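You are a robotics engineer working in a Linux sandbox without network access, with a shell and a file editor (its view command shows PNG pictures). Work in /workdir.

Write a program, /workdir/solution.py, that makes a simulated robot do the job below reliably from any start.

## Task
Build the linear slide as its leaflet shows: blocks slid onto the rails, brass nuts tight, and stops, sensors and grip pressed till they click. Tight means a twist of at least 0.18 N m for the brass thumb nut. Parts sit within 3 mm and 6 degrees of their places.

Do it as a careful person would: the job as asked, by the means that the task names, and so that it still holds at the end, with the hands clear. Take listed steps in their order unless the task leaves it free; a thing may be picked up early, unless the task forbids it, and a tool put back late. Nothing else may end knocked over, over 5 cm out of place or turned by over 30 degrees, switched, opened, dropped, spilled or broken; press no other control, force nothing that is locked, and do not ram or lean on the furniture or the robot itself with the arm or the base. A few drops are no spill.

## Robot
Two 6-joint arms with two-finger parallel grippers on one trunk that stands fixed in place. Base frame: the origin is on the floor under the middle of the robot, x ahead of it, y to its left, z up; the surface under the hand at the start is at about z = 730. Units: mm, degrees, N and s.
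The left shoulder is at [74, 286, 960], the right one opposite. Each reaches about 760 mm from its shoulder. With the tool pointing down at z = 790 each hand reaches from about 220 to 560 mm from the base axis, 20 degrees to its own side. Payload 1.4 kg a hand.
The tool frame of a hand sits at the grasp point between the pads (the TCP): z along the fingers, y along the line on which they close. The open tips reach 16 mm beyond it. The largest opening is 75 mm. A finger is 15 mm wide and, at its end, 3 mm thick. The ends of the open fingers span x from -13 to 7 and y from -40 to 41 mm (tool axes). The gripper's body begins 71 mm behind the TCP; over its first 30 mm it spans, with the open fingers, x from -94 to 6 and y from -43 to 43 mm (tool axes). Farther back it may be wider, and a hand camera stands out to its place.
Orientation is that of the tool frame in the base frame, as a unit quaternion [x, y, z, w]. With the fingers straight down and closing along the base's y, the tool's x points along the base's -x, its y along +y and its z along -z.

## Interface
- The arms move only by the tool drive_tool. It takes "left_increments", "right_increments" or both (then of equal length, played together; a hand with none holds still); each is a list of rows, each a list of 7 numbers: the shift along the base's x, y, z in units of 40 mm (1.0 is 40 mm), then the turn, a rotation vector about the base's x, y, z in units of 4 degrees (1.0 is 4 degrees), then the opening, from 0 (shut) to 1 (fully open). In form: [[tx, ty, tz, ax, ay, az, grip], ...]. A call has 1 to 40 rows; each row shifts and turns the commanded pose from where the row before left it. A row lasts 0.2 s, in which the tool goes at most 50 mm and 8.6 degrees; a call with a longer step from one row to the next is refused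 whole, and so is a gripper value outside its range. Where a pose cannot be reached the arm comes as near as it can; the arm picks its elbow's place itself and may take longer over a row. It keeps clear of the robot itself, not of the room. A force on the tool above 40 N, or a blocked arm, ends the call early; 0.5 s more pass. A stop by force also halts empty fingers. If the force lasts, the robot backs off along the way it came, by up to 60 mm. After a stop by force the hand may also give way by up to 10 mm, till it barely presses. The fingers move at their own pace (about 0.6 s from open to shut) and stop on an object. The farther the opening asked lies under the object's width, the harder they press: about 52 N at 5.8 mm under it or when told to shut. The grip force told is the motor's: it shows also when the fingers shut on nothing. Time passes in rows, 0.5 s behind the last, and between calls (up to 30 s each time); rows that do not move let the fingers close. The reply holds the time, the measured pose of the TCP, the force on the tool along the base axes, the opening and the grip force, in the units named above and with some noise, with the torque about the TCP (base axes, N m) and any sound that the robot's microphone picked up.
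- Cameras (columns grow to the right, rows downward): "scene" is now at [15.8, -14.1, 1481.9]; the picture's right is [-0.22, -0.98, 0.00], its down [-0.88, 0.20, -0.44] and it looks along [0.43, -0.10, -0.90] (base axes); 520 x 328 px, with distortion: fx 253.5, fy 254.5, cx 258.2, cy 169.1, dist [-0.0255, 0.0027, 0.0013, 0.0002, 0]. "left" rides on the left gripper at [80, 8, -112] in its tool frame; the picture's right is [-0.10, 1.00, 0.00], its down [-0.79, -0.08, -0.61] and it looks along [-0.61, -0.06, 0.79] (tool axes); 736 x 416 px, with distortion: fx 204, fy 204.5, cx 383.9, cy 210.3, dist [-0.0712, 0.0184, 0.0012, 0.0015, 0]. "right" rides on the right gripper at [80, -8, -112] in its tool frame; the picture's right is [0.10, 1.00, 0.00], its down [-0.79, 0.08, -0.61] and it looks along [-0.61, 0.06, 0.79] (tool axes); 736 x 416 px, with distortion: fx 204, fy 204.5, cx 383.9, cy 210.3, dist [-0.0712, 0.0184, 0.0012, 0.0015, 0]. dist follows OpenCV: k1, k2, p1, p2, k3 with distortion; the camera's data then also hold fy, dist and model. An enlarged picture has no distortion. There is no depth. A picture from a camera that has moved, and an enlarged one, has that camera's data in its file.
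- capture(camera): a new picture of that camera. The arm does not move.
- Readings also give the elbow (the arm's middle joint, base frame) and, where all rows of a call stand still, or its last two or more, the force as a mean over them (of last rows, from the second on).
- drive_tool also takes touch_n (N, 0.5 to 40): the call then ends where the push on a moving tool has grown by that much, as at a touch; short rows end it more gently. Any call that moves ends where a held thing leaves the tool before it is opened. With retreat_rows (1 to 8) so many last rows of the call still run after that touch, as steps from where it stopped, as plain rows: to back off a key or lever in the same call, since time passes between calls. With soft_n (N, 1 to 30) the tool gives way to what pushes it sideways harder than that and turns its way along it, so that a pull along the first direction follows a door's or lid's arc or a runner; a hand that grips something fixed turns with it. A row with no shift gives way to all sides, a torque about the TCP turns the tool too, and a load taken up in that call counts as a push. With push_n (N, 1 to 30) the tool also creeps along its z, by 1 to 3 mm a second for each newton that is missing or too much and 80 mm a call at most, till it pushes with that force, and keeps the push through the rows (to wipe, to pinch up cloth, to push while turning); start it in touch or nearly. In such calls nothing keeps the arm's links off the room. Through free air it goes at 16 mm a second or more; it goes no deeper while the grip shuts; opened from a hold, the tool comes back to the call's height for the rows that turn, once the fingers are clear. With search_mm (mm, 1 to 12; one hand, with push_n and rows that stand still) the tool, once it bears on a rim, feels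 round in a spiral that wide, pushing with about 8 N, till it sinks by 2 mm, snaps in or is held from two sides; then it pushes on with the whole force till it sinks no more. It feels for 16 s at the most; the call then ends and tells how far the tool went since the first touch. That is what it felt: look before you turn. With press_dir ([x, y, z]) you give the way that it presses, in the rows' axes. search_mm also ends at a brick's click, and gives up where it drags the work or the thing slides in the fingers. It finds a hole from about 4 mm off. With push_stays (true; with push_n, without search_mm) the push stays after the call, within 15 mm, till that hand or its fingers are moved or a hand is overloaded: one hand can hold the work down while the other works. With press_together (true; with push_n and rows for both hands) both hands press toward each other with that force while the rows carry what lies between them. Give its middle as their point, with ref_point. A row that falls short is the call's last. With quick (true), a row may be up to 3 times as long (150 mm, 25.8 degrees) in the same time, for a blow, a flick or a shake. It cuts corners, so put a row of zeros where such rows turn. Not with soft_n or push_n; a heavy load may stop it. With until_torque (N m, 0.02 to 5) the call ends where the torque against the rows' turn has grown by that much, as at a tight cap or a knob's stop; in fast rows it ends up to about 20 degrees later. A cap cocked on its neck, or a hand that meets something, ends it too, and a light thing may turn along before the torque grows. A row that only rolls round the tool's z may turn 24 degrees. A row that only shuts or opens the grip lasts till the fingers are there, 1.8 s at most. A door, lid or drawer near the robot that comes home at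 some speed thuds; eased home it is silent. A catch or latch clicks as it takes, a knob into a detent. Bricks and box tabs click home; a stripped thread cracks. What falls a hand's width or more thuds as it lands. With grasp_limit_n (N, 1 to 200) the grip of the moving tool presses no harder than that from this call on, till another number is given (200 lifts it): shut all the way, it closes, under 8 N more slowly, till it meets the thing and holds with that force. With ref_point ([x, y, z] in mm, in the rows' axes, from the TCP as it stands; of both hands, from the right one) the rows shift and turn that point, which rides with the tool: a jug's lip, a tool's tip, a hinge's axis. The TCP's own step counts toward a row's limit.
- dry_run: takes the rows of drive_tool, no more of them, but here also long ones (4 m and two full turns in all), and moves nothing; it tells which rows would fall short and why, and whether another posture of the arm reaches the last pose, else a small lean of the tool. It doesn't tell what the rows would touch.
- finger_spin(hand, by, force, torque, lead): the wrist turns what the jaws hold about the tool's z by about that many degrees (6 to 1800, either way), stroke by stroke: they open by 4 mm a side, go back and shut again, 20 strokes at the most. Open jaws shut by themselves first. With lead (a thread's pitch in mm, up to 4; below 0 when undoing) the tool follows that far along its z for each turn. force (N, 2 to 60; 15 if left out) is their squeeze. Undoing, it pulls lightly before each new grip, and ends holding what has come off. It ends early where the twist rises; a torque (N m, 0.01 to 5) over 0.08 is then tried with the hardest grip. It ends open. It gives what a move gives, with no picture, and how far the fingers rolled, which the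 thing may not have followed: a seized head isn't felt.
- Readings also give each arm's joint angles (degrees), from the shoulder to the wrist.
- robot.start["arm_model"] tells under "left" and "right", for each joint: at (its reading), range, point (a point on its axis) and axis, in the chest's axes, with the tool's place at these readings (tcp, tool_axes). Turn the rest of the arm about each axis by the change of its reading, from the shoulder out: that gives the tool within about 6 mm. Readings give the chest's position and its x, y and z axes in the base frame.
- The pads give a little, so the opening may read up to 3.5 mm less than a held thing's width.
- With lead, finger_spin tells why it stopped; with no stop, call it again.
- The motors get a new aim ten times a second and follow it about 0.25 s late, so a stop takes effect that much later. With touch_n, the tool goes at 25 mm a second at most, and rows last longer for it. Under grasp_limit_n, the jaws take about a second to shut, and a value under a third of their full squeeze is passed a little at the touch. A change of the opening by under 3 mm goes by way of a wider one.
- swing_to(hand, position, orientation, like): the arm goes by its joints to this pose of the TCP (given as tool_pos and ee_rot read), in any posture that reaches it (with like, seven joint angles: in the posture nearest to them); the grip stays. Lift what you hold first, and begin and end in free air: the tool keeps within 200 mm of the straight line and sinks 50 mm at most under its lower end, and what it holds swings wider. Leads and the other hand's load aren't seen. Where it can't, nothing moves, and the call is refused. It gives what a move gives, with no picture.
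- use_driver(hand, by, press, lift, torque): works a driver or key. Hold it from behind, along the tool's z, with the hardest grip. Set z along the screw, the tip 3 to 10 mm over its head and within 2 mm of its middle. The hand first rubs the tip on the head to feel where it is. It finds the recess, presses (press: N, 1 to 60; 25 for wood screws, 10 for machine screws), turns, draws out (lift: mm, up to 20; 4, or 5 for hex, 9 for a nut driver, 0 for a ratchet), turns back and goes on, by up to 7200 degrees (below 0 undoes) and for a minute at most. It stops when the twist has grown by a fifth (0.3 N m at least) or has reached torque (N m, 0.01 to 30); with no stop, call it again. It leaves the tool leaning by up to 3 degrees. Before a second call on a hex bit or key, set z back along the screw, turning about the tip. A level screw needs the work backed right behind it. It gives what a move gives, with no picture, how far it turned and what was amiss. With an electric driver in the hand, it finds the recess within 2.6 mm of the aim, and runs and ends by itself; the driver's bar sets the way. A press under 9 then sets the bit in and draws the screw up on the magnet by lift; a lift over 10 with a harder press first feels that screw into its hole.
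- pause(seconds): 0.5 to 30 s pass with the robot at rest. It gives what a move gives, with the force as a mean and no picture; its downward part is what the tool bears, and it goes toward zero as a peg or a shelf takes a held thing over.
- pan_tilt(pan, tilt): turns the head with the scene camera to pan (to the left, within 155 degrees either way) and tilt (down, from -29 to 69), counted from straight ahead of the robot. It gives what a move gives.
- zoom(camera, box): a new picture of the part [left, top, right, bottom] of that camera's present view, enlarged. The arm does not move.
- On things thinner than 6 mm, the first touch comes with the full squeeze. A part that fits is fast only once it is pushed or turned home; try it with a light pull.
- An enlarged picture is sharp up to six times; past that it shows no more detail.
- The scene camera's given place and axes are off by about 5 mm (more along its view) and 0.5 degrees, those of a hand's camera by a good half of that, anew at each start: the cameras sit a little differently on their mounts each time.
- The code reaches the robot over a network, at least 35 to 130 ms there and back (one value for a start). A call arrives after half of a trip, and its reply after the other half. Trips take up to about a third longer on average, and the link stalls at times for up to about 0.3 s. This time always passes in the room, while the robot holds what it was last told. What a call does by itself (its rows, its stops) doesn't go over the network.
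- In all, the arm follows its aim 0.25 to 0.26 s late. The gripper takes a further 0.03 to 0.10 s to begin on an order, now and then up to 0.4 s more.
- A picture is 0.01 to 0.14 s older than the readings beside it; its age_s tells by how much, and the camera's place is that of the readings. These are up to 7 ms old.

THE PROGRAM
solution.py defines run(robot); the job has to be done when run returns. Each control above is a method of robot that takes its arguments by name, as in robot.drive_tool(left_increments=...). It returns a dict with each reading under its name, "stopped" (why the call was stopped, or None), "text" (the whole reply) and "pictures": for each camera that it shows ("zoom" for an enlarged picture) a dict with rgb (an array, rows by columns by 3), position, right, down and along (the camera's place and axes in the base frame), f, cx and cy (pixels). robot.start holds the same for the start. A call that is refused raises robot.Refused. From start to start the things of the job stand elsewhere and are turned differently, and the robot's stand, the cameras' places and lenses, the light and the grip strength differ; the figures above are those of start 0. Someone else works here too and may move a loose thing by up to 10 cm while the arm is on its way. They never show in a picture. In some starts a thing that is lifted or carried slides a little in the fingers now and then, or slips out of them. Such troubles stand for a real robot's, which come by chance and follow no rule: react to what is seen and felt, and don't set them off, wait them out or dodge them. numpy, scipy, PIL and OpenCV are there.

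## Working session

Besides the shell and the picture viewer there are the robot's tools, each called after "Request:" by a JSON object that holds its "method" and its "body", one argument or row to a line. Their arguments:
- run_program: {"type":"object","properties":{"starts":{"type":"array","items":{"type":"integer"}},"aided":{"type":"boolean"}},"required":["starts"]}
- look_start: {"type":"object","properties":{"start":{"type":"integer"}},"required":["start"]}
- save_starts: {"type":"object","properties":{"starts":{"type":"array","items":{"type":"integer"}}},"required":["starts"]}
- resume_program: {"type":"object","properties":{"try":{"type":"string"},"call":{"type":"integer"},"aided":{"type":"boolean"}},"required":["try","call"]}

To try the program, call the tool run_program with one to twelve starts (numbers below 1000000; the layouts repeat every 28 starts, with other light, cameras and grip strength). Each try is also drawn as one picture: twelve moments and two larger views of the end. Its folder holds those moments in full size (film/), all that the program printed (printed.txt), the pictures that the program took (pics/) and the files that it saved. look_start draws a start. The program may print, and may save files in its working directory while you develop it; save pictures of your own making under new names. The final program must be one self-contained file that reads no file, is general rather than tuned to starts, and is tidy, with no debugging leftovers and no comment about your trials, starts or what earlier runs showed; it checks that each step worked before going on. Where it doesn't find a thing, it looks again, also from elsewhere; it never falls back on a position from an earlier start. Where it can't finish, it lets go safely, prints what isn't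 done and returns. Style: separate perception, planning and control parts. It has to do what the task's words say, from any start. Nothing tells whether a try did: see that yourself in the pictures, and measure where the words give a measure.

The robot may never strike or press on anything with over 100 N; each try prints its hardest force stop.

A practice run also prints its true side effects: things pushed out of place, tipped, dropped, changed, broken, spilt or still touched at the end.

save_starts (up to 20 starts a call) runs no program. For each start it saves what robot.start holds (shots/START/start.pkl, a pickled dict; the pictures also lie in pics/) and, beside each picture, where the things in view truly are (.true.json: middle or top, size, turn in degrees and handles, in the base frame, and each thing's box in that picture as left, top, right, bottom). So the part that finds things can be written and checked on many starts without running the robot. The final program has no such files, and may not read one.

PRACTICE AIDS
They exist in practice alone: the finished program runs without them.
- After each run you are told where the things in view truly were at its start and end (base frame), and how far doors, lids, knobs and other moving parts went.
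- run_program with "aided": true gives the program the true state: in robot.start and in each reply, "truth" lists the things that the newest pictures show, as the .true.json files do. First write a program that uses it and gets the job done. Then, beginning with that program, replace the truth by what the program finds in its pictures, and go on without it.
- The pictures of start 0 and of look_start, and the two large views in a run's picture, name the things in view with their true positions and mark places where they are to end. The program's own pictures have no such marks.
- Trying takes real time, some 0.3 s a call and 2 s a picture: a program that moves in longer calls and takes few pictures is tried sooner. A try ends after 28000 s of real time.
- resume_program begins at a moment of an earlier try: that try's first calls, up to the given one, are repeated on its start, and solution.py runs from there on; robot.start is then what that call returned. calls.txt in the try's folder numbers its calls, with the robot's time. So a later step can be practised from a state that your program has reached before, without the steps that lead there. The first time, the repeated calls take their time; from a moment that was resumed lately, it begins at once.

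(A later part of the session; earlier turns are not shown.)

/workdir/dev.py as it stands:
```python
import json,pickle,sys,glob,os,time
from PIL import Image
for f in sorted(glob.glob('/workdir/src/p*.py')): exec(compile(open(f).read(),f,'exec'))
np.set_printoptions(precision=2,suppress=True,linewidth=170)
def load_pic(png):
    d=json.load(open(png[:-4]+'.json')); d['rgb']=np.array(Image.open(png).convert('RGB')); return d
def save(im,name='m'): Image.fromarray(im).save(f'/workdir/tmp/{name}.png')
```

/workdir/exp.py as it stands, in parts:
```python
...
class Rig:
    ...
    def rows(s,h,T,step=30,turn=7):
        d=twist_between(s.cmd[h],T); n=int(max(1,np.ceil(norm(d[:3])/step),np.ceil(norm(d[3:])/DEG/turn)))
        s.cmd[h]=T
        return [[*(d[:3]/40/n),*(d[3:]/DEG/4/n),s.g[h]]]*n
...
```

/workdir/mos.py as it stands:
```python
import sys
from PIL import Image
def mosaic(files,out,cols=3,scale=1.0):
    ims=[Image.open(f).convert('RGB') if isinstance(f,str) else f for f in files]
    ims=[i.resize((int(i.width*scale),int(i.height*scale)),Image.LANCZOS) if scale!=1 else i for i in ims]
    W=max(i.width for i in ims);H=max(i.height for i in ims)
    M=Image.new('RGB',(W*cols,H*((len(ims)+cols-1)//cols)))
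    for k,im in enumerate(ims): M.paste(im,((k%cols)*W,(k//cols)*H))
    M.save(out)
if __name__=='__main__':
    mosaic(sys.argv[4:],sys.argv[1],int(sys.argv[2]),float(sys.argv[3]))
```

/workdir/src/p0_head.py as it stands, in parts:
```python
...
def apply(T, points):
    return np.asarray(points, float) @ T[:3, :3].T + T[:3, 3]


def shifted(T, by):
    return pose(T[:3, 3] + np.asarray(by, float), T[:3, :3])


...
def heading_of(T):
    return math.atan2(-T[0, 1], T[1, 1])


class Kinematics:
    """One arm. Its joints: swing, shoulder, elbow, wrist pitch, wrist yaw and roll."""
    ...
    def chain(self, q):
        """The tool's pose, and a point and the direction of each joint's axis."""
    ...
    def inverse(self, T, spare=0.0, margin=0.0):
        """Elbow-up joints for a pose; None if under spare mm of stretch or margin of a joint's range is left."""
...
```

Request:
{"method": "run_program", "body": {
  "starts": [0,1,2,3,4,5,6,7,8,9,10,11],
  "aided": true
}}

```text
start 0: the program ran to its end; ended at 14 s after 38 calls; force stops 0; side effects: none; picture: runs/011_start0/film.png
truly, at the start (base frame, mm): slide bed middle [405.0, -22.0, 742.0], turned -90.0 degrees; slide rail middle [267.0, 9.0, 737.0], turned -92.0 degrees; slide rail middle [206.0, 18.0, 737.0], turned 88.0 degrees; runner block middle [544.0, -361.0, 751.0], turned -56.0 degrees; runner block middle [275.0, -369.0, 751.0], turned -86.0 degrees; runner block middle [516.0, -262.0, 751.0], turned -65.0 degrees; runner block middle [211.0, -414.0, 751.0], turned -8.0 degrees; slide table middle [407.0, 314.0, 748.0], turned 89.0 degrees; white scale bar middle [315.0, 252.0, 737.0], turned 82.0 degrees; brass thumb nut middle [186.0, -352.0, 737.0], turned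 160.0 degrees; red end stop middle [205.0, -253.0, 742.0], turned -63.0 degrees; brass thumb nut middle [205.0, -158.0, 737.0], turned 125.0 degrees; red end stop middle [390.0, -335.0, 749.0], turned -37.0 degrees; brass thumb nut middle [219.0, -223.0, 737.0], turned 167.0 degrees; red end stop middle [207.0, -311.0, 749.0], turned -73.0 degrees; brass thumb nut middle [449.0, -298.0, 737.0], turned 144.0 degrees
truly, at the end (base frame, mm): slide bed middle [405.0, -22.0, 742.0], turned -90.0 degrees; slide rail middle [267.0, 9.0, 737.0], turned -92.0 degrees; slide rail middle [206.0, 18.0, 737.0], turned 88.0 degrees; runner block middle [544.0, -361.0, 751.0], turned -56.0 degrees; runner block middle [275.0, -369.0, 751.0], turned -86.0 degrees; runner block middle [516.0, -262.0, 751.0], turned -65.0 degrees; runner block middle [211.0, -414.0, 751.0], turned -8.0 degrees; slide table middle [407.0, 314.0, 748.0], turned 89.0 degrees; white scale bar middle [315.0, 252.0, 737.0], turned 82.0 degrees; brass thumb nut middle [186.0, -352.0, 737.0], turned 160.0 degrees; red end stop middle [205.0, -253.0, 742.0], turned -63.0 degrees; brass thumb nut middle [205.0, -158.0, 737.0], turned 125.0 degrees; red end stop middle [390.0, -335.0, 749.0], turned -37.0 degrees; brass thumb nut middle [219.0, -223.0, 737.0], turned 167.0 degrees; red end stop middle [207.0, -311.0, 749.0], turned -73.0 degrees; brass thumb nut middle [449.0, -298.0, 737.0], turned 144.0 degrees

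start 1: the program ran to its end; ended at 10 s after 38 calls; force stops 0; side effects: none; picture: runs/011_start1/film.png
truly, at the start (base frame, mm): slide bed middle [405.0, 28.0, 742.0], turned -90.0 degrees; slide rail middle [179.0, 202.0, 737.0], turned -93.0 degrees; slide rail middle [219.0, 152.0, 737.0], turned -89.0 degrees; runner block middle [503.0, -176.0, 751.0], turned 175.0 degrees; runner block middle [588.0, -229.0, 751.0], turned -13.0 degrees; runner block middle [432.0, -207.0, 751.0], turned -75.0 degrees; runner block middle [198.0, -55.0, 751.0], turned 164.0 degrees; slide table middle [420.0, 346.0, 748.0], turned -80.0 degrees; white scale bar middle [322.0, 347.0, 737.0], turned -91.0 degrees; brass thumb nut middle [196.0, -378.0, 737.0], turned -75.0 degrees; red end stop middle [182.0, -213.0, 749.0], turned 132.0 degrees; brass thumb nut middle [265.0, -137.0, 737.0], turned -31.0 degrees; red end stop middle [414.0, -291.0, 749.0], turned 2.0 degrees; brass thumb nut middle [253.0, -268.0, 737.0], turned -107.0 degrees; red end stop middle [512.0, -259.0, 749.0], turned 156.0 degrees; brass thumb nut middle [273.0, -216.0, 737.0], turned -17.0 degrees
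truly, at the end (base frame, mm): slide bed middle [405.0, 28.0, 742.0], turned -90.0 degrees; slide rail middle [179.0, 202.0, 737.0], turned -93.0 degrees; slide rail middle [219.0, 152.0, 737.0], turned -89.0 degrees; runner block middle [503.0, -176.0, 751.0], turned 175.0 degrees; runner block middle [588.0, -229.0, 751.0], turned -13.0 degrees; runner block middle [432.0, -207.0, 751.0], turned -75.0 degrees; runner block middle [198.0, -55.0, 751.0], turned 164.0 degrees; slide table middle [420.0, 346.0, 748.0], turned -80.0 degrees; white scale bar middle [322.0, 347.0, 737.0], turned -91.0 degrees; brass thumb nut middle [196.0, -378.0, 737.0], turned -75.0 degrees; red end stop middle [182.0, -213.0, 749.0], turned 132.0 degrees; brass thumb nut middle [265.0, -137.0, 737.0], turned -31.0 degrees; red end stop middle [414.0, -291.0, 749.0], turned 2.0 degrees; brass thumb nut middle [253.0, -268.0, 737.0], turned -107.0 degrees; red end stop middle [512.0, -259.0, 749.0], turned 156.0 degrees; brass thumb nut middle [273.0, -216.0, 737.0], turned -17.0 degrees

start 2: the program ran to its end; ended at 13 s after 38 calls; force stops 0; side effects: none; picture: runs/011_start2/film.png
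truly, at the start (base frame, mm): slide bed middle [455.0, -22.0, 742.0], turned -90.0 degrees; slide rail middle [299.0, 40.0, 737.0], turned -86.0 degrees; slide rail middle [254.0, 23.0, 737.0], turned -94.0 degrees; runner block middle [582.0, -175.0, 751.0], turned 94.0 degrees; runner block middle [534.0, -275.0, 751.0], turned -10.0 degrees; runner block middle [651.0, -352.0, 751.0], turned 141.0 degrees; runner block middle [446.0, -349.0, 751.0], turned -95.0 degrees; slide table middle [477.0, 258.0, 748.0], turned -175.0 degrees; white scale bar middle [346.0, 261.0, 737.0], turned -88.0 degrees; brass thumb nut middle [233.0, -147.0, 737.0], turned -141.0 degrees; red end stop middle [606.0, -112.0, 749.0], turned -149.0 degrees; brass thumb nut middle [433.0, -288.0, 737.0], turned -101.0 degrees; red end stop middle [305.0, -167.0, 749.0], turned 138.0 degrees; brass thumb nut middle [316.0, -353.0, 737.0], turned -174.0 degrees; red end stop middle [283.0, -230.0, 749.0], turned -145.0 degrees; brass thumb nut middle [525.0, -378.0, 737.0], turned -163.0 degrees
truly, at the end (base frame, mm): slide bed middle [455.0, -22.0, 742.0], turned -90.0 degrees; slide rail middle [299.0, 40.0, 737.0], turned -86.0 degrees; slide rail middle [254.0, 23.0, 737.0], turned -94.0 degrees; runner block middle [582.0, -175.0, 751.0], turned 94.0 degrees; runner block middle [534.0, -275.0, 751.0], turned -10.0 degrees; runner block middle [651.0, -352.0, 751.0], turned 141.0 degrees; runner block middle [446.0, -349.0, 751.0], turned -95.0 degrees; slide table middle [477.0, 258.0, 748.0], turned -175.0 degrees; white scale bar middle [346.0, 261.0, 737.0], turned -88.0 degrees; brass thumb nut middle [233.0, -147.0, 737.0], turned -141.0 degrees; red end stop middle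 [606.0, -112.0, 749.0], turned -149.0 degrees; brass thumb nut middle [433.0, -288.0, 737.0], turned -101.0 degrees; red end stop middle [305.0, -167.0, 749.0], turned 138.0 degrees; brass thumb nut middle [316.0, -353.0, 737.0], turned -174.0 degrees; red end stop middle [283.0, -230.0, 749.0], turned -145.0 degrees; brass thumb nut middle [525.0, -378.0, 737.0], turned -163.0 degrees

start 3: the program ran to its end; ended at 10 s after 38 calls; force stops 0; side effects: none; picture: runs/011_start3/film.png
truly, at the start (base frame, mm): slide bed middle [505.0, 78.0, 742.0], turned -90.0 degrees; slide rail middle [379.0, 25.0, 737.0], turned -89.0 degrees; slide rail middle [310.0, 39.0, 737.0], turned -106.0 degrees; runner block middle [566.0, -180.0, 751.0], turned -83.0 degrees; runner block middle [723.0, -242.0, 751.0], turned -93.0 degrees; runner block middle [496.0, -133.0, 751.0], turned -95.0 degrees; runner block middle [628.0, -272.0, 751.0], turned -63.0 degrees; slide table middle [646.0, 382.0, 748.0], turned 39.0 degrees; white scale bar middle [422.0, 374.0, 737.0], turned 118.0 degrees; brass thumb nut middle [365.0, -130.0, 737.0], turned -23.0 degrees; red end stop middle [456.0, -299.0, 753.0], turned 45.0 degrees; brass thumb nut middle [374.0, -182.0, 737.0], turned 55.0 degrees; red end stop middle [328.0, -279.0, 749.0], turned 89.0 degrees; brass thumb nut middle [299.0, -191.0, 737.0], turned 109.0 degrees; red end stop middle [377.0, -249.0, 749.0], turned -156.0 degrees; brass thumb nut middle [656.0, -179.0, 737.0], turned 34.0 degrees
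truly, at the end (base frame, mm): slide bed middle [505.0, 78.0, 742.0], turned -90.0 degrees; slide rail middle [379.0, 25.0, 737.0], turned -89.0 degrees; slide rail middle [310.0, 39.0, 737.0], turned -106.0 degrees; runner block middle [566.0, -180.0, 751.0], turned -83.0 degrees; runner block middle [723.0, -242.0, 751.0], turned -93.0 degrees; runner block middle [496.0, -133.0, 751.0], turned -95.0 degrees; runner block middle [628.0, -272.0, 751.0], turned -63.0 degrees; slide table middle [646.0, 382.0, 748.0], turned 39.0 degrees; white scale bar middle [422.0, 374.0, 737.0], turned 118.0 degrees; brass thumb nut middle [365.0, -130.0, 737.0], turned -23.0 degrees; red end stop middle [456.0, -299.0, 753.0], turned 45.0 degrees; brass thumb nut middle [374.0, -182.0, 737.0], turned 55.0 degrees; red end stop middle [328.0, -279.0, 749.0], turned 89.0 degrees; brass thumb nut middle [299.0, -191.0, 737.0], turned 109.0 degrees; red end stop middle [377.0, -249.0, 749.0], turned -156.0 degrees; brass thumb nut middle [656.0, -179.0, 737.0], turned 34.0 degrees

start 4: the program ran to its end; ended at 12 s after 38 calls; force stops 0; side effects: none; picture: runs/011_start4/film.png
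truly, at the start (base frame, mm): slide bed middle [455.0, 128.0, 742.0], turned -90.0 degrees; slide rail middle [311.0, 114.0, 737.0], turned -86.0 degrees; slide rail middle [270.0, 67.0, 737.0], turned -88.0 degrees; runner block middle [582.0, -94.0, 751.0], turned -89.0 degrees; runner block middle [546.0, -195.0, 751.0], turned -78.0 degrees; runner block middle [486.0, -100.0, 751.0], turned -158.0 degrees; runner block middle [476.0, -214.0, 751.0], turned -93.0 degrees; slide table middle [504.0, 375.0, 748.0], turned -7.0 degrees; white scale bar middle [330.0, 433.0, 737.0], turned 118.0 degrees; brass thumb nut middle [309.0, -141.0, 737.0], turned -179.0 degrees; red end stop middle [584.0, 35.0, 749.0], turned -87.0 degrees; brass thumb nut middle [328.0, -48.0, 737.0], turned -115.0 degrees; red end stop middle [358.0, -202.0, 753.0], turned 156.0 degrees; brass thumb nut middle [280.0, -70.0, 737.0], turned 96.0 degrees; red end stop middle [695.0, -201.0, 749.0], turned 65.0 degrees; brass thumb nut middle [279.0, -191.0, 737.0], turned -23.0 degrees
truly, at the end (base frame, mm): slide bed middle [455.0, 128.0, 742.0], turned -90.0 degrees; slide rail middle [311.0, 114.0, 737.0], turned -86.0 degrees; slide rail middle [270.0, 67.0, 737.0], turned -88.0 degrees; runner block middle [582.0, -94.0, 751.0], turned -89.0 degrees; runner block middle [546.0, -195.0, 751.0], turned -78.0 degrees; runner block middle [486.0, -100.0, 751.0], turned -158.0 degrees; runner block middle [476.0, -214.0, 751.0], turned -93.0 degrees; slide table middle [504.0, 375.0, 748.0], turned -7.0 degrees; white scale bar middle [330.0, 433.0, 737.0], turned 118.0 degrees; brass thumb nut middle [309.0, -141.0, 737.0], turned -179.0 degrees; red end stop middle [584.0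, 35.0, 749.0], turned -87.0 degrees; brass thumb nut middle [328.0, -48.0, 737.0], turned -115.0 degrees; red end stop middle [358.0, -202.0, 753.0], turned 156.0 degrees; brass thumb nut middle [280.0, -70.0, 737.0], turned 96.0 degrees; red end stop middle [695.0, -201.0, 749.0], turned 65.0 degrees; brass thumb nut middle [279.0, -191.0, 737.0], turned -23.0 degrees

start 5: the program ran to its end; ended at 11 s after 38 calls; force stops 0; side effects: none; picture: runs/011_start5/film.png
truly, at the start (base frame, mm): slide bed middle [405.0, 28.0, 742.0], turned -90.0 degrees; slide rail middle [257.0, 1.0, 737.0], turned 88.0 degrees; slide rail middle [217.0, 36.0, 737.0], turned -91.0 degrees; runner block middle [498.0, -191.0, 751.0], turned -78.0 degrees; runner block middle [589.0, -285.0, 751.0], turned 59.0 degrees; runner block middle [409.0, -255.0, 751.0], turned 102.0 degrees; runner block middle [410.0, -341.0, 751.0], turned -78.0 degrees; slide table middle [261.0, 273.0, 748.0], turned 80.0 degrees; white scale bar middle [330.0, 429.0, 737.0], turned -9.0 degrees; brass thumb nut middle [185.0, -129.0, 737.0], turned 138.0 degrees; red end stop middle [484.0, -370.0, 749.0], turned 12.0 degrees; brass thumb nut middle [224.0, -237.0, 737.0], turned 10.0 degrees; red end stop middle [259.0, -163.0, 749.0], turned -177.0 degrees; brass thumb nut middle [194.0, -322.0, 737.0], turned -39.0 degrees; red end stop middle [173.0, -7.0, 749.0], turned 114.0 degrees; brass thumb nut middle [246.0, -305.0, 737.0], turned -118.0 degrees
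truly, at the end (base frame, mm): slide bed middle [405.0, 28.0, 742.0], turned -90.0 degrees; slide rail middle [257.0, 1.0, 737.0], turned 88.0 degrees; slide rail middle [217.0, 36.0, 737.0], turned -91.0 degrees; runner block middle [498.0, -191.0, 751.0], turned -78.0 degrees; runner block middle [589.0, -285.0, 751.0], turned 59.0 degrees; runner block middle [409.0, -255.0, 751.0], turned 102.0 degrees; runner block middle [410.0, -341.0, 751.0], turned -78.0 degrees; slide table middle [261.0, 273.0, 748.0], turned 80.0 degrees; white scale bar middle [330.0, 429.0, 737.0], turned -9.0 degrees; brass thumb nut middle [185.0, -129.0, 737.0], turned 138.0 degrees; red end stop middle [484.0, -370.0, 749.0], turned 12.0 degrees; brass thumb nut middle [224.0, -237.0, 737.0], turned 10.0 degrees; red end stop middle [259.0, -163.0, 749.0], turned -177.0 degrees; brass thumb nut middle [194.0, -322.0, 737.0], turned -39.0 degrees; red end stop middle [173.0, -7.0, 749.0], turned 114.0 degrees; brass thumb nut middle [246.0, -305.0, 737.0], turned -118.0 degrees

start 6: the program ran to its end; ended at 8 s after 38 calls; force stops 0; side effects: none; picture: runs/011_start6/film.png
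truly, at the start (base frame, mm): slide bed middle [555.0, 78.0, 742.0], turned -90.0 degrees; slide rail middle [430.0, 133.0, 737.0], turned -85.0 degrees; slide rail middle [341.0, 188.0, 737.0], turned 82.0 degrees; runner block middle [560.0, -227.0, 751.0], turned 77.0 degrees; runner block middle [631.0, -262.0, 751.0], turned 63.0 degrees; runner block middle [427.0, -267.0, 751.0], turned -87.0 degrees; runner block middle [406.0, -116.0, 751.0], turned -129.0 degrees; slide table middle [648.0, 365.0, 748.0], turned 83.0 degrees; white scale bar middle [520.0, 371.0, 737.0], turned 104.0 degrees; brass thumb nut middle [379.0, 14.0, 737.0], turned -66.0 degrees; red end stop middle [626.0, -161.0, 749.0], turned 53.0 degrees; brass thumb nut middle [325.0, 44.0, 737.0], turned -160.0 degrees; red end stop middle [339.0, -307.0, 749.0], turned -5.0 degrees; brass thumb nut middle [430.0, -17.0, 737.0], turned 179.0 degrees; red end stop middle [725.0, -165.0, 749.0], turned 14.0 degrees; brass thumb nut middle [341.0, -181.0, 737.0], turned -60.0 degrees
truly, at the end (base frame, mm): slide bed middle [555.0, 78.0, 742.0], turned -90.0 degrees; slide rail middle [430.0, 133.0, 737.0], turned -85.0 degrees; slide rail middle [341.0, 188.0, 737.0], turned 82.0 degrees; runner block middle [560.0, -227.0, 751.0], turned 77.0 degrees; runner block middle [631.0, -262.0, 751.0], turned 63.0 degrees; runner block middle [427.0, -267.0, 751.0], turned -87.0 degrees; runner block middle [406.0, -116.0, 751.0], turned -129.0 degrees; slide table middle [648.0, 365.0, 748.0], turned 83.0 degrees; white scale bar middle [520.0, 371.0, 737.0], turned 104.0 degrees; brass thumb nut middle [379.0, 14.0, 737.0], turned -66.0 degrees; red end stop middle [626.0, -161.0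, 749.0], turned 53.0 degrees; brass thumb nut middle [325.0, 44.0, 737.0], turned -160.0 degrees; red end stop middle [339.0, -307.0, 749.0], turned -5.0 degrees; brass thumb nut middle [430.0, -17.0, 737.0], turned 179.0 degrees; red end stop middle [725.0, -165.0, 749.0], turned 14.0 degrees; brass thumb nut middle [341.0, -181.0, 737.0], turned -60.0 degrees

start 7: the program ran to its end; ended at 11 s after 38 calls; force stops 0; side effects: none; picture: runs/011_start7/film.png
truly, at the start (base frame, mm): slide bed middle [470.0, -83.0, 742.0], turned 88.0 degrees; slide rail middle [334.0, 24.0, 737.0], turned -91.0 degrees; slide rail middle [231.0, -1.0, 737.0], turned -94.0 degrees; runner block middle [732.0, -407.0, 751.0], turned -141.0 degrees; runner block middle [269.0, -387.0, 751.0], turned 128.0 degrees; runner block middle [532.0, -427.0, 751.0], turned 24.0 degrees; runner block middle [450.0, -417.0, 751.0], turned -99.0 degrees; slide table middle [629.0, 284.0, 748.0], turned -73.0 degrees; white scale bar middle [430.0, 241.0, 737.0], turned 106.0 degrees; brass thumb nut middle [665.0, -298.0, 737.0], turned 106.0 degrees; red end stop middle [284.0, -441.0, 749.0], turned -119.0 degrees; brass thumb nut middle [266.0, -196.0, 737.0], turned 130.0 degrees; red end stop middle [429.0, -306.0, 749.0], turned 72.0 degrees; brass thumb nut middle [329.0, -247.0, 737.0], turned -135.0 degrees; red end stop middle [516.0, -297.0, 749.0], turned -59.0 degrees; brass thumb nut middle [590.0, -302.0, 737.0], turned -110.0 degrees
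truly, at the end (base frame, mm): slide bed middle [470.0, -83.0, 742.0], turned 88.0 degrees; slide rail middle [334.0, 24.0, 737.0], turned -91.0 degrees; slide rail middle [231.0, -1.0, 737.0], turned -94.0 degrees; runner block middle [732.0, -407.0, 751.0], turned -141.0 degrees; runner block middle [269.0, -387.0, 751.0], turned 128.0 degrees; runner block middle [532.0, -427.0, 751.0], turned 24.0 degrees; runner block middle [450.0, -417.0, 751.0], turned -99.0 degrees; slide table middle [629.0, 284.0, 748.0], turned -73.0 degrees; white scale bar middle [430.0, 241.0, 737.0], turned 106.0 degrees; brass thumb nut middle [665.0, -298.0, 737.0], turned 106.0 degrees; red end stop middle [284.0, -441.0, 749.0], turned -119.0 degrees; brass thumb nut middle [266.0, -196.0, 737.0], turned 130.0 degrees; red end stop middle [429.0, -306.0, 749.0], turned 72.0 degrees; brass thumb nut middle [329.0, -247.0, 737.0], turned -135.0 degrees; red end stop middle [516.0, -297.0, 749.0], turned -59.0 degrees; brass thumb nut middle [590.0, -302.0, 737.0], turned -110.0 degrees

start 8: the program ran to its end; ended at 9 s after 38 calls; force stops 0; side effects: none; picture: runs/011_start8/film.png
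truly, at the start (base frame, mm): slide bed middle [405.0, -72.0, 742.0], turned -90.0 degrees; slide rail middle [267.0, -35.0, 737.0], turned -96.0 degrees; slide rail middle [202.0, -23.0, 737.0], turned 100.0 degrees; runner block middle [474.0, -295.0, 751.0], turned -102.0 degrees; runner block middle [479.0, -378.0, 751.0], turned 130.0 degrees; runner block middle [401.0, -323.0, 751.0], turned -77.0 degrees; runner block middle [558.0, -368.0, 751.0], turned -19.0 degrees; slide table middle [494.0, 270.0, 748.0], turned -82.0 degrees; white scale bar middle [284.0, 287.0, 737.0], turned 25.0 degrees; brass thumb nut middle [189.0, -293.0, 737.0], turned 55.0 degrees; red end stop middle [267.0, -186.0, 749.0], turned -89.0 degrees; brass thumb nut middle [234.0, -410.0, 737.0], turned 75.0 degrees; red end stop middle [631.0, -352.0, 749.0], turned 36.0 degrees; brass thumb nut middle [402.0, -400.0, 737.0], turned 61.0 degrees; red end stop middle [223.0, -348.0, 749.0], turned 70.0 degrees; brass thumb nut middle [223.0, -184.0, 737.0], turned -102.0 degrees
truly, at the end (base frame, mm): slide bed middle [405.0, -72.0, 742.0], turned -90.0 degrees; slide rail middle [267.0, -35.0, 737.0], turned -96.0 degrees; slide rail middle [202.0, -23.0, 737.0], turned 100.0 degrees; runner block middle [474.0, -295.0, 751.0], turned -102.0 degrees; runner block middle [479.0, -378.0, 751.0], turned 130.0 degrees; runner block middle [401.0, -323.0, 751.0], turned -77.0 degrees; runner block middle [558.0, -368.0, 751.0], turned -19.0 degrees; slide table middle [494.0, 270.0, 748.0], turned -82.0 degrees; white scale bar middle [284.0, 287.0, 737.0], turned 25.0 degrees; brass thumb nut middle [189.0, -293.0, 737.0], turned 55.0 degrees; red end stop middle [267.0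, -186.0, 749.0], turned -89.0 degrees; brass thumb nut middle [234.0, -410.0, 737.0], turned 75.0 degrees; brass thumb nut middle [402.0, -400.0, 737.0], turned 61.0 degrees; red end stop middle [223.0, -348.0, 749.0], turned 70.0 degrees; brass thumb nut middle [223.0, -184.0, 737.0], turned -102.0 degrees; red end stop middle [258.0, -300.0, 749.0], turned 56.0 degrees

start 9: the program ran to its end; ended at 12 s after 38 calls; force stops 0; side effects: none; picture: runs/011_start9/film.png
truly, at the start (base frame, mm): slide bed middle [455.0, -22.0, 742.0], turned -90.0 degrees; slide rail middle [333.0, -54.0, 737.0], turned -85.0 degrees; slide rail middle [256.0, -11.0, 737.0], turned 70.0 degrees; runner block middle [241.0, -176.0, 751.0], turned 176.0 degrees; runner block middle [522.0, -307.0, 751.0], turned 25.0 degrees; runner block middle [444.0, -237.0, 751.0], turned 89.0 degrees; runner block middle [465.0, -383.0, 751.0], turned 90.0 degrees; slide table middle [524.0, 323.0, 748.0], turned -136.0 degrees; white scale bar middle [336.0, 253.0, 737.0], turned 50.0 degrees; brass thumb nut middle [223.0, -243.0, 737.0], turned -26.0 degrees; brass thumb nut middle [274.0, -273.0, 737.0], turned 83.0 degrees; red end stop middle [293.0, -274.0, 742.0], turned -36.0 degrees; brass thumb nut middle [297.0, -341.0, 737.0], turned -11.0 degrees; red end stop middle [346.0, -370.0, 749.0], turned -122.0 degrees; brass thumb nut middle [231.0, -356.0, 737.0], turned -113.0 degrees; red end stop middle [643.0, -271.0, 749.0], turned -44.0 degrees
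truly, at the end (base frame, mm): slide bed middle [455.0, -22.0, 742.0], turned -90.0 degrees; slide rail middle [333.0, -54.0, 737.0], turned -85.0 degrees; slide rail middle [256.0, -11.0, 737.0], turned 70.0 degrees; runner block middle [241.0, -176.0, 751.0], turned 176.0 degrees; runner block middle [522.0, -307.0, 751.0], turned 25.0 degrees; runner block middle [444.0, -237.0, 751.0], turned 89.0 degrees; runner block middle [465.0, -383.0, 751.0], turned 90.0 degrees; slide table middle [524.0, 323.0, 748.0], turned -136.0 degrees; white scale bar middle [336.0, 253.0, 737.0], turned 50.0 degrees; brass thumb nut middle [223.0, -243.0, 737.0], turned -26.0 degrees; red end stop middle [601.0, -371.0, 749.0], turned -12.0 degrees; brass thumb nut middle [274.0, -273.0, 737.0], turned 83.0 degrees; red end stop middle [293.0, -274.0, 742.0], turned -36.0 degrees; brass thumb nut middle [297.0, -341.0, 737.0], turned -11.0 degrees; red end stop middle [346.0, -370.0, 749.0], turned -122.0 degrees; brass thumb nut middle [231.0, -356.0, 737.0], turned -113.0 degrees

start 10: the program ran to its end; ended at 10 s after 38 calls; force stops 0; side effects: none; picture: runs/011_start10/film.png
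truly, at the start (base frame, mm): slide bed middle [405.0, 28.0, 742.0], turned -90.0 degrees; slide rail middle [277.0, 4.0, 737.0], turned -96.0 degrees; slide rail middle [215.0, 52.0, 737.0], turned -101.0 degrees; runner block middle [635.0, -312.0, 751.0], turned 41.0 degrees; runner block middle [247.0, -258.0, 751.0], turned 112.0 degrees; runner block middle [398.0, -236.0, 751.0], turned -92.0 degrees; runner block middle [265.0, -181.0, 751.0], turned 1.0 degrees; slide table middle [316.0, 350.0, 748.0], turned 61.0 degrees; white scale bar middle [307.0, 234.0, 737.0], turned 8.0 degrees; brass thumb nut middle [532.0, -184.0, 737.0], turned -72.0 degrees; red end stop middle [479.0, -243.0, 749.0], turned 177.0 degrees; brass thumb nut middle [193.0, -91.0, 737.0], turned 56.0 degrees; red end stop middle [549.0, -106.0, 749.0], turned -65.0 degrees; brass thumb nut middle [528.0, -295.0, 737.0], turned 157.0 degrees; red end stop middle [422.0, -339.0, 749.0], turned 178.0 degrees; brass thumb nut middle [463.0, -173.0, 737.0], turned 131.0 degrees
truly, at the end (base frame, mm): slide bed middle [405.0, 28.0, 742.0], turned -90.0 degrees; slide rail middle [277.0, 4.0, 737.0], turned -96.0 degrees; slide rail middle [215.0, 52.0, 737.0], turned -101.0 degrees; runner block middle [635.0, -312.0, 751.0], turned 41.0 degrees; runner block middle [247.0, -258.0, 751.0], turned 112.0 degrees; runner block middle [398.0, -236.0, 751.0], turned -92.0 degrees; runner block middle [265.0, -181.0, 751.0], turned 1.0 degrees; slide table middle [316.0, 350.0, 748.0], turned 61.0 degrees; white scale bar middle [307.0, 234.0, 737.0], turned 8.0 degrees; brass thumb nut middle [532.0, -184.0, 737.0], turned -72.0 degrees; red end stop middle [479.0, -243.0, 749.0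], turned 177.0 degrees; brass thumb nut middle [193.0, -91.0, 737.0], turned 56.0 degrees; red end stop middle [549.0, -106.0, 749.0], turned -65.0 degrees; brass thumb nut middle [528.0, -295.0, 737.0], turned 157.0 degrees; red end stop middle [422.0, -339.0, 749.0], turned 178.0 degrees; brass thumb nut middle [463.0, -173.0, 737.0], turned 131.0 degrees

start 11: the program ran to its end; ended at 13 s after 38 calls; force stops 0; side effects: none; picture: runs/011_start11/film.png
truly, at the start (base frame, mm): slide bed middle [505.0, 128.0, 742.0], turned -90.0 degrees; slide rail middle [380.0, 111.0, 737.0], turned -96.0 degrees; slide rail middle [317.0, 136.0, 737.0], turned -91.0 degrees; runner block middle [713.0, -144.0, 751.0], turned -11.0 degrees; runner block middle [541.0, -281.0, 751.0], turned -46.0 degrees; runner block middle [365.0, -137.0, 751.0], turned 87.0 degrees; runner block middle [693.0, -264.0, 751.0], turned -132.0 degrees; slide table middle [684.0, 468.0, 748.0], turned 24.0 degrees; white scale bar middle [342.0, 535.0, 737.0], turned 171.0 degrees; brass thumb nut middle [289.0, -147.0, 737.0], turned -67.0 degrees; red end stop middle [268.0, 51.0, 749.0], turned 21.0 degrees; brass thumb nut middle [330.0, 4.0, 737.0], turned -90.0 degrees; red end stop middle [602.0, -122.0, 749.0], turned -118.0 degrees; brass thumb nut middle [279.0, -36.0, 737.0], turned -47.0 degrees; red end stop middle [597.0, -177.0, 749.0], turned -94.0 degrees; brass thumb nut middle [485.0, -154.0, 737.0], turned 123.0 degrees
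truly, at the end (base frame, mm): slide bed middle [505.0, 128.0, 742.0], turned -90.0 degrees; slide rail middle [380.0, 111.0, 737.0], turned -96.0 degrees; slide rail middle [317.0, 136.0, 737.0], turned -91.0 degrees; runner block middle [713.0, -144.0, 751.0], turned -11.0 degrees; runner block middle [541.0, -281.0, 751.0], turned -46.0 degrees; runner block middle [365.0, -137.0, 751.0], turned 87.0 degrees; runner block middle [693.0, -264.0, 751.0], turned -132.0 degrees; slide table middle [684.0, 468.0, 748.0], turned 24.0 degrees; white scale bar middle [342.0, 535.0, 737.0], turned 171.0 degrees; brass thumb nut middle [289.0, -147.0, 737.0], turned -67.0 degrees; red end stop middle [268.0, 51.0, 749.0], turned 21.0 degrees; brass thumb nut middle [330.0, 4.0, 737.0], turned -90.0 degrees; red end stop middle [602.0, -122.0, 749.0], turned -118.0 degrees; brass thumb nut middle [279.0, -36.0, 737.0], turned -47.0 degrees; red end stop middle [597.0, -177.0, 749.0], turned -94.0 degrees; brass thumb nut middle [485.0, -154.0, 737.0], turned 123.0 degrees
```

```bash
cd /workdir; cat runs/011_start*/log.txt; df -h /workdir | tail -1
```

```text
20.78862190246582 1798025909.8020387
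16.900686502456665 1798025932.0607018
20.12200403213501 1798025881.269908
22.621089458465576 1798025881.146676
18.875311613082886 1798025931.0597186
18.112176656723022 1798025909.821881
17.634700059890747 1798025933.4793994
18.309973001480103 1798025935.527536
20.621498107910156 1798025882.5234413
19.835733652114868 1798025910.0347388
19.4135901927948 1798025908.5453815
22.941826820373535 1798025880.3914778
/dev/vda        252G  2.3G   79G   3% /
```

```bash
cd /workdir; export OMP_NUM_THREADS=1; cat > b2.py <<'E'
from dev import *
import re
K=Kinematics('right');rows=[]
for i in range(12):
    s,L=pickle.load(open(f'runs/011_start{i}/log.pkl','rb'))
    for n,k,r,T in L:
        if n=='dry_run':
            m=re.search(r"\(row (\d+): ([^;]*);",r['text'])
            if m: rows.append((T,int(m.group(1)),m.group(2)))
            else: rows.append((T,40,r['text'][:60]))
import collections
print(collections.Counter(r[2] for r in rows))
pickle.dump(rows,open('tmp/dry.pkl','wb'))
for T,n,w in rows[:45]:
    T=shifted(T,[-5*(n-1.5),0,0]); q=K.inverse(T)
    print(n,w[14:24],T[:3,3].round(),'hd',round(heading_of(T)/DEG),'cam',apply(T,[80,-8,-112]).round(),'body',apply(T,[-44,0,-90]).round(),'ctr',apply(T,[-44,0,-166]).round(),None if q is None else K.chain(q)[1][3].round())
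E
python b2.py
```

```text
Counter({"the arm would meet the robot's body": 287, 'the arm would meet the other arm': 11, 'every row is in reach': 2})
27 meet the r [202. 108. 850.] hd -56 cam [188. 107. 987.] body [249.  36. 902.] ctr [270.   1. 965.] [ 259.  -15. 1037.]
26 meet the r [208. -78. 850.] hd 94 cam [ 245. -125.  974.] body [219. -12. 925.] ctr [232.   7. 997.] [ 244.   28. 1068.]
28 meet the r [198. -69. 790.] hd 29 cam [118. -62. 902.] body [228. -11. 866.] ctr [220.  21. 934.] [ 231.   45. 1004.]
25 meet the r [212. -61. 745.] hd 70 cam [217. -73. 882.] body [241.  18. 799.] ctr [255.  56. 864.] [273.  90. 927.]
25 meet the r [212.   3. 850.] hd 112 cam [247. -60. 968.] body [193.  50. 936.] ctr [ 191.   55. 1012.] [ 193.   59. 1086.]
15 meet the r [ 262. -383.  745.] hd -30 cam [ 181. -345.  850.] body [ 294. -401.  838.] ctr [ 288. -398.  914.] [ 282. -395.  988.]
23 meet the r [ 222. -330.  790.] hd 79 cam [ 223. -368.  923.] body [ 237. -259.  860.] ctr [ 242. -234.  931.] [ 255. -229. 1004.]
22 meet the r [ 228. -228.  745.] hd 93 cam [ 237. -255.  880.] body [ 223. -152.  809.] ctr [ 221. -121.  879.] [ 236. -104.  950.]
21 meet the r [232.  35. 745.] hd 71 cam [196. -88. 796.] body [225.  25. 844.] ctr [209. -13. 908.] [190. -49. 971.]
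29 meet the r [ 192. -228.  790.] hd 40 cam [ 180. -249.  926.] body [ 252. -177.  852.] ctr [ 277. -155.  921.] [ 304. -138.  988.]
6 meet the r [308.  70. 745.] hd -1 cam [183.  65. 804.] body [302.  70. 845.] ctr [265.  71. 911.] [256.  55. 983.]
27 meet the r [ 202. -301.  850.] hd 56 cam [ 187. -399.  946.] body [ 248. -289.  939.] ctr [ 264. -308. 1010.] [ 282. -309. 1082.]
31 meet the r [ 182. -134.  850.] hd -13 cam [  56. -112.  899.] body [ 170. -131.  949.] ctr [ 129. -121. 1013.] [ 126. -127. 1087.]
17 meet the r [ 252. -206.  745.] hd 128 cam [ 273. -219.  881.] body [ 204. -144.  807.] ctr [ 184. -117.  875.] [ 190. -108.  949.]
1 meet the o [332. 108. 850.] hd 107 cam [370.  11. 941.] body [326. 129. 948.] ctr [ 331.  112. 1022.] [ 325.  103. 1095.]
12 meet the r [278. -79. 745.] hd 30 cam [ 187. -142.  828.] body [291. -71. 844.] ctr [271. -83. 917.] [256. -98. 988.]
23 meet the r [ 222. -389.  745.] hd 90 cam [ 231. -421.  879.] body [ 222. -315.  812.] ctr [ 222. -286.  882.] [ 224. -286.  956.]
26 meet the r [ 208. -187.  745.] hd -58 cam [ 181. -160.  878.] body [ 246. -248.  814.] ctr [ 260. -270.  886.] [ 270. -269.  959.]
16 meet the r [ 258. -416.  745.] hd -2 cam [ 176. -421.  856.] body [ 300. -418.  836.] ctr [ 299. -418.  912.] [ 299. -418.  986.]
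23 meet the r [ 222. -294.  745.] hd 88 cam [ 226. -403.  830.] body [ 223. -277.  844.] ctr [ 222. -299.  917.] [ 221. -299.  991.]
29 meet the r [ 192. -375.  745.] hd 45 cam [ 176. -402.  879.] body [ 246. -323.  811.] ctr [ 267. -302.  881.] [ 288. -302.  952.]
19 meet the r [ 242. -252.  790.] hd 101 cam [ 263. -318.  909.] body [ 233. -200.  875.] ctr [ 231. -193.  951.] [ 234. -192. 1025.]
24 meet the r [ 218. -260.  850.] hd 9 cam [ 142. -281.  964.] body [ 263. -253.  939.] ctr [ 265. -253. 1015.] [ 266. -252. 1089.]
32 meet the r [ 178. -285.  850.] hd 0 cam [ 145. -293.  984.] body [ 252. -286.  917.] ctr [ 281. -286.  987.] [ 308. -284. 1056.]
18 meet the r [248.   2. 745.] hd 47 cam [ 185. -111.  791.] body [274. -34. 834.] ctr [269. -82. 893.] [ 241. -111.  955.]
24 meet the r [ 218. -450.  790.] hd 48 cam [ 157. -529.  886.] body [ 236. -430.  886.] ctr [ 227. -440.  961.] [ 226. -440. 1035.]
31 meet the r [ 182. -107.  790.] hd -25 cam [ 148. -100.  923.] body [ 249. -139.  858.] ctr [ 273. -150.  929.] [ 284. -143. 1002.]
8 meet the r [298.  28. 745.] hd 1 cam [184.  18. 822.] body [308.  29. 845.] ctr [281.  28. 916.] [273.  15. 989.]
31 meet the r [ 182. -232.  790.] hd -2 cam [ 107. -255.  903.] body [ 230. -246.  877.] ctr [ 233. -258.  952.] [ 233. -258. 1026.]
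34 meet the r [ 168. -101.  790.] hd 1 cam [  87. -111.  901.] body [ 211. -100.  880.] ctr [ 210. -100.  956.] [ 210. -100. 1031.]
24 meet the r [ 218. -422.  790.] hd 75 cam [ 216. -458.  923.] body [ 237. -351.  858.] ctr [ 244. -325.  929.] [ 248. -326. 1003.]
26 meet the r [ 208. -115.  745.] hd -57 cam [181. -90. 878.] body [ 247. -176.  814.] ctr [ 262. -198.  885.] [ 265. -197.  959.]
30 meet the r [ 188. -190.  745.] hd -32 cam [ 146. -174.  876.] body [ 246. -227.  818.] ctr [ 264. -239.  891.] [ 279. -235.  963.]
27 meet the r [202.  -5. 790.] hd 63 cam [ 211. -103.  887.] body [254.  15. 874.] ctr [280.  -1. 943.] [ 282.    1. 1017.]
38 meet the r [ 148. -427.  790.] hd -28 cam [ 103. -413.  920.] body [ 207. -458.  864.] ctr [ 226. -468.  937.] [ 240. -482. 1009.]
31 meet the r [ 182. -157.  790.] hd -7 cam [  92. -163.  894.] body [ 218. -169.  883.] ctr [ 211. -174.  958.] [ 204. -180. 1032.]
23 meet the r [ 222. -233.  745.] hd 89 cam [ 228. -353.  813.] body [ 223. -231.  845.] ctr [ 222. -263.  914.] [ 214. -265.  988.]
13 meet the r [ 272. -127.  745.] hd 130 cam [ 323. -194.  854.] body [ 239. -102.  836.] ctr [ 234. -109.  911.] [ 229. -116.  985.]
34 meet the r [ 168. -140.  790.] hd -5 cam [ 149. -147.  926.] body [ 248. -147.  849.] ctr [ 284. -150.  916.] [ 308. -134.  984.]
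29 meet the r [ 192. -406.  850.] hd 35 cam [ 155. -442.  978.] body [ 245. -369.  927.] ctr [ 260. -359. 1001.] [ 270. -362. 1074.]
9 meet the r [292. -92. 745.] hd 30 cam [ 188. -112.  833.] body [293. -41. 832.] ctr [263. -20. 898.] [263. -20. 973.]
21 meet the r [ 232. -338.  745.] hd 107 cam [ 303. -380.  856.] body [ 246. -273.  820.] ctr [ 270. -253.  890.] [ 297. -247.  958.]
29 meet the r [ 192. -407.  745.] hd 48 cam [ 130. -404.  868.] body [ 218. -334.  810.] ctr [ 211. -296.  875.] [ 206. -296.  949.]
13 meet the r [ 272. -196.  790.] hd 121 cam [ 301. -229.  921.] body [ 237. -137.  863.] ctr [ 226. -117.  935.] [ 230. -112. 1009.]
18 meet the r [ 248. -391.  745.] hd -22 cam [ 171. -369.  858.] body [ 289. -408.  835.] ctr [ 290. -408.  911.] [ 290. -409.  985.]
```

```bash
cd /workdir; export OMP_NUM_THREADS=1; rm -f tmp/m*.png; cat > b3.py <<'E'
from dev import *
from mos import mosaic
s,L=pickle.load(open(f'runs/011_start{sys.argv[1]}/log.pkl','rb'))
ims=[Image.fromarray(list(r['pictures'].values())[0]['rgb']) for n,k,r,t in L if n in('zoom','capture')]
mosaic(ims[:6],'tmp/m1.png',3); mosaic(ims[6:],'tmp/m2.png',2)
mosaic(['tmp/m1.png','tmp/m2.png'],'tmp/m.png',1)
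E
python b3.py 5
cat > b4.py <<'E'
from dev import *
from scipy.optimize import least_squares
rows=[r for r in pickle.load(open('tmp/dry.pkl','rb')) if "body" in r[2] and r[1]>1]
Ts=np.array([shifted(T,[-5*(n-1.5),0,0]) for T,n,w in rows])
def d(p,X,Z):
    a,b=p[...,0]-X,p[...,2]-Z
    return np.hypot(np.maximum(a,0),np.maximum(b,0))+np.minimum(np.maximum(a,b),0)
def P(l): return np.einsum('nij,kj->nki',Ts[:,:3,:3],np.array(l,float))+Ts[:,None,:3,3]
def f(x,all=False):
    X,Z,rc,r,s0,x0,x1=x
    c=np.c_[d(P([[80,-8,-112]]),X,Z)-rc,d(P(np.linspace([x0,0,s0],[x1,0,-166],20)),X,Z).min(1)-r]
    return c if all else c.min(1)
for x0 in([150,830,35,60,-60,0,-44],[170,850,15,52,-40,-20,-44],[170,870,15,52,-80,-44,-44]):
    o=least_squares(f,x0,loss='soft_l1',f_scale=2);print(o.x,np.percentile(f(o.x),[0,2,10,50,90,98,100]))
E
python b4.py
```

```text
[252.87 928.41 -67.48 -24.7  -52.42 -29.7  -49.59] [-58.92 -35.48 -16.93   0.14   6.53  14.1   29.64]
[252.67 928.16 -67.28 -24.54 -52.29 -29.7  -49.44] [-58.86 -35.47 -16.94   0.1    6.52  14.17  29.67]
[261.85 938.26 -76.61 -33.92 -52.65 -29.44 -47.62] [-59.63 -35.75 -17.01   0.16   6.33  14.93  28.61]
```

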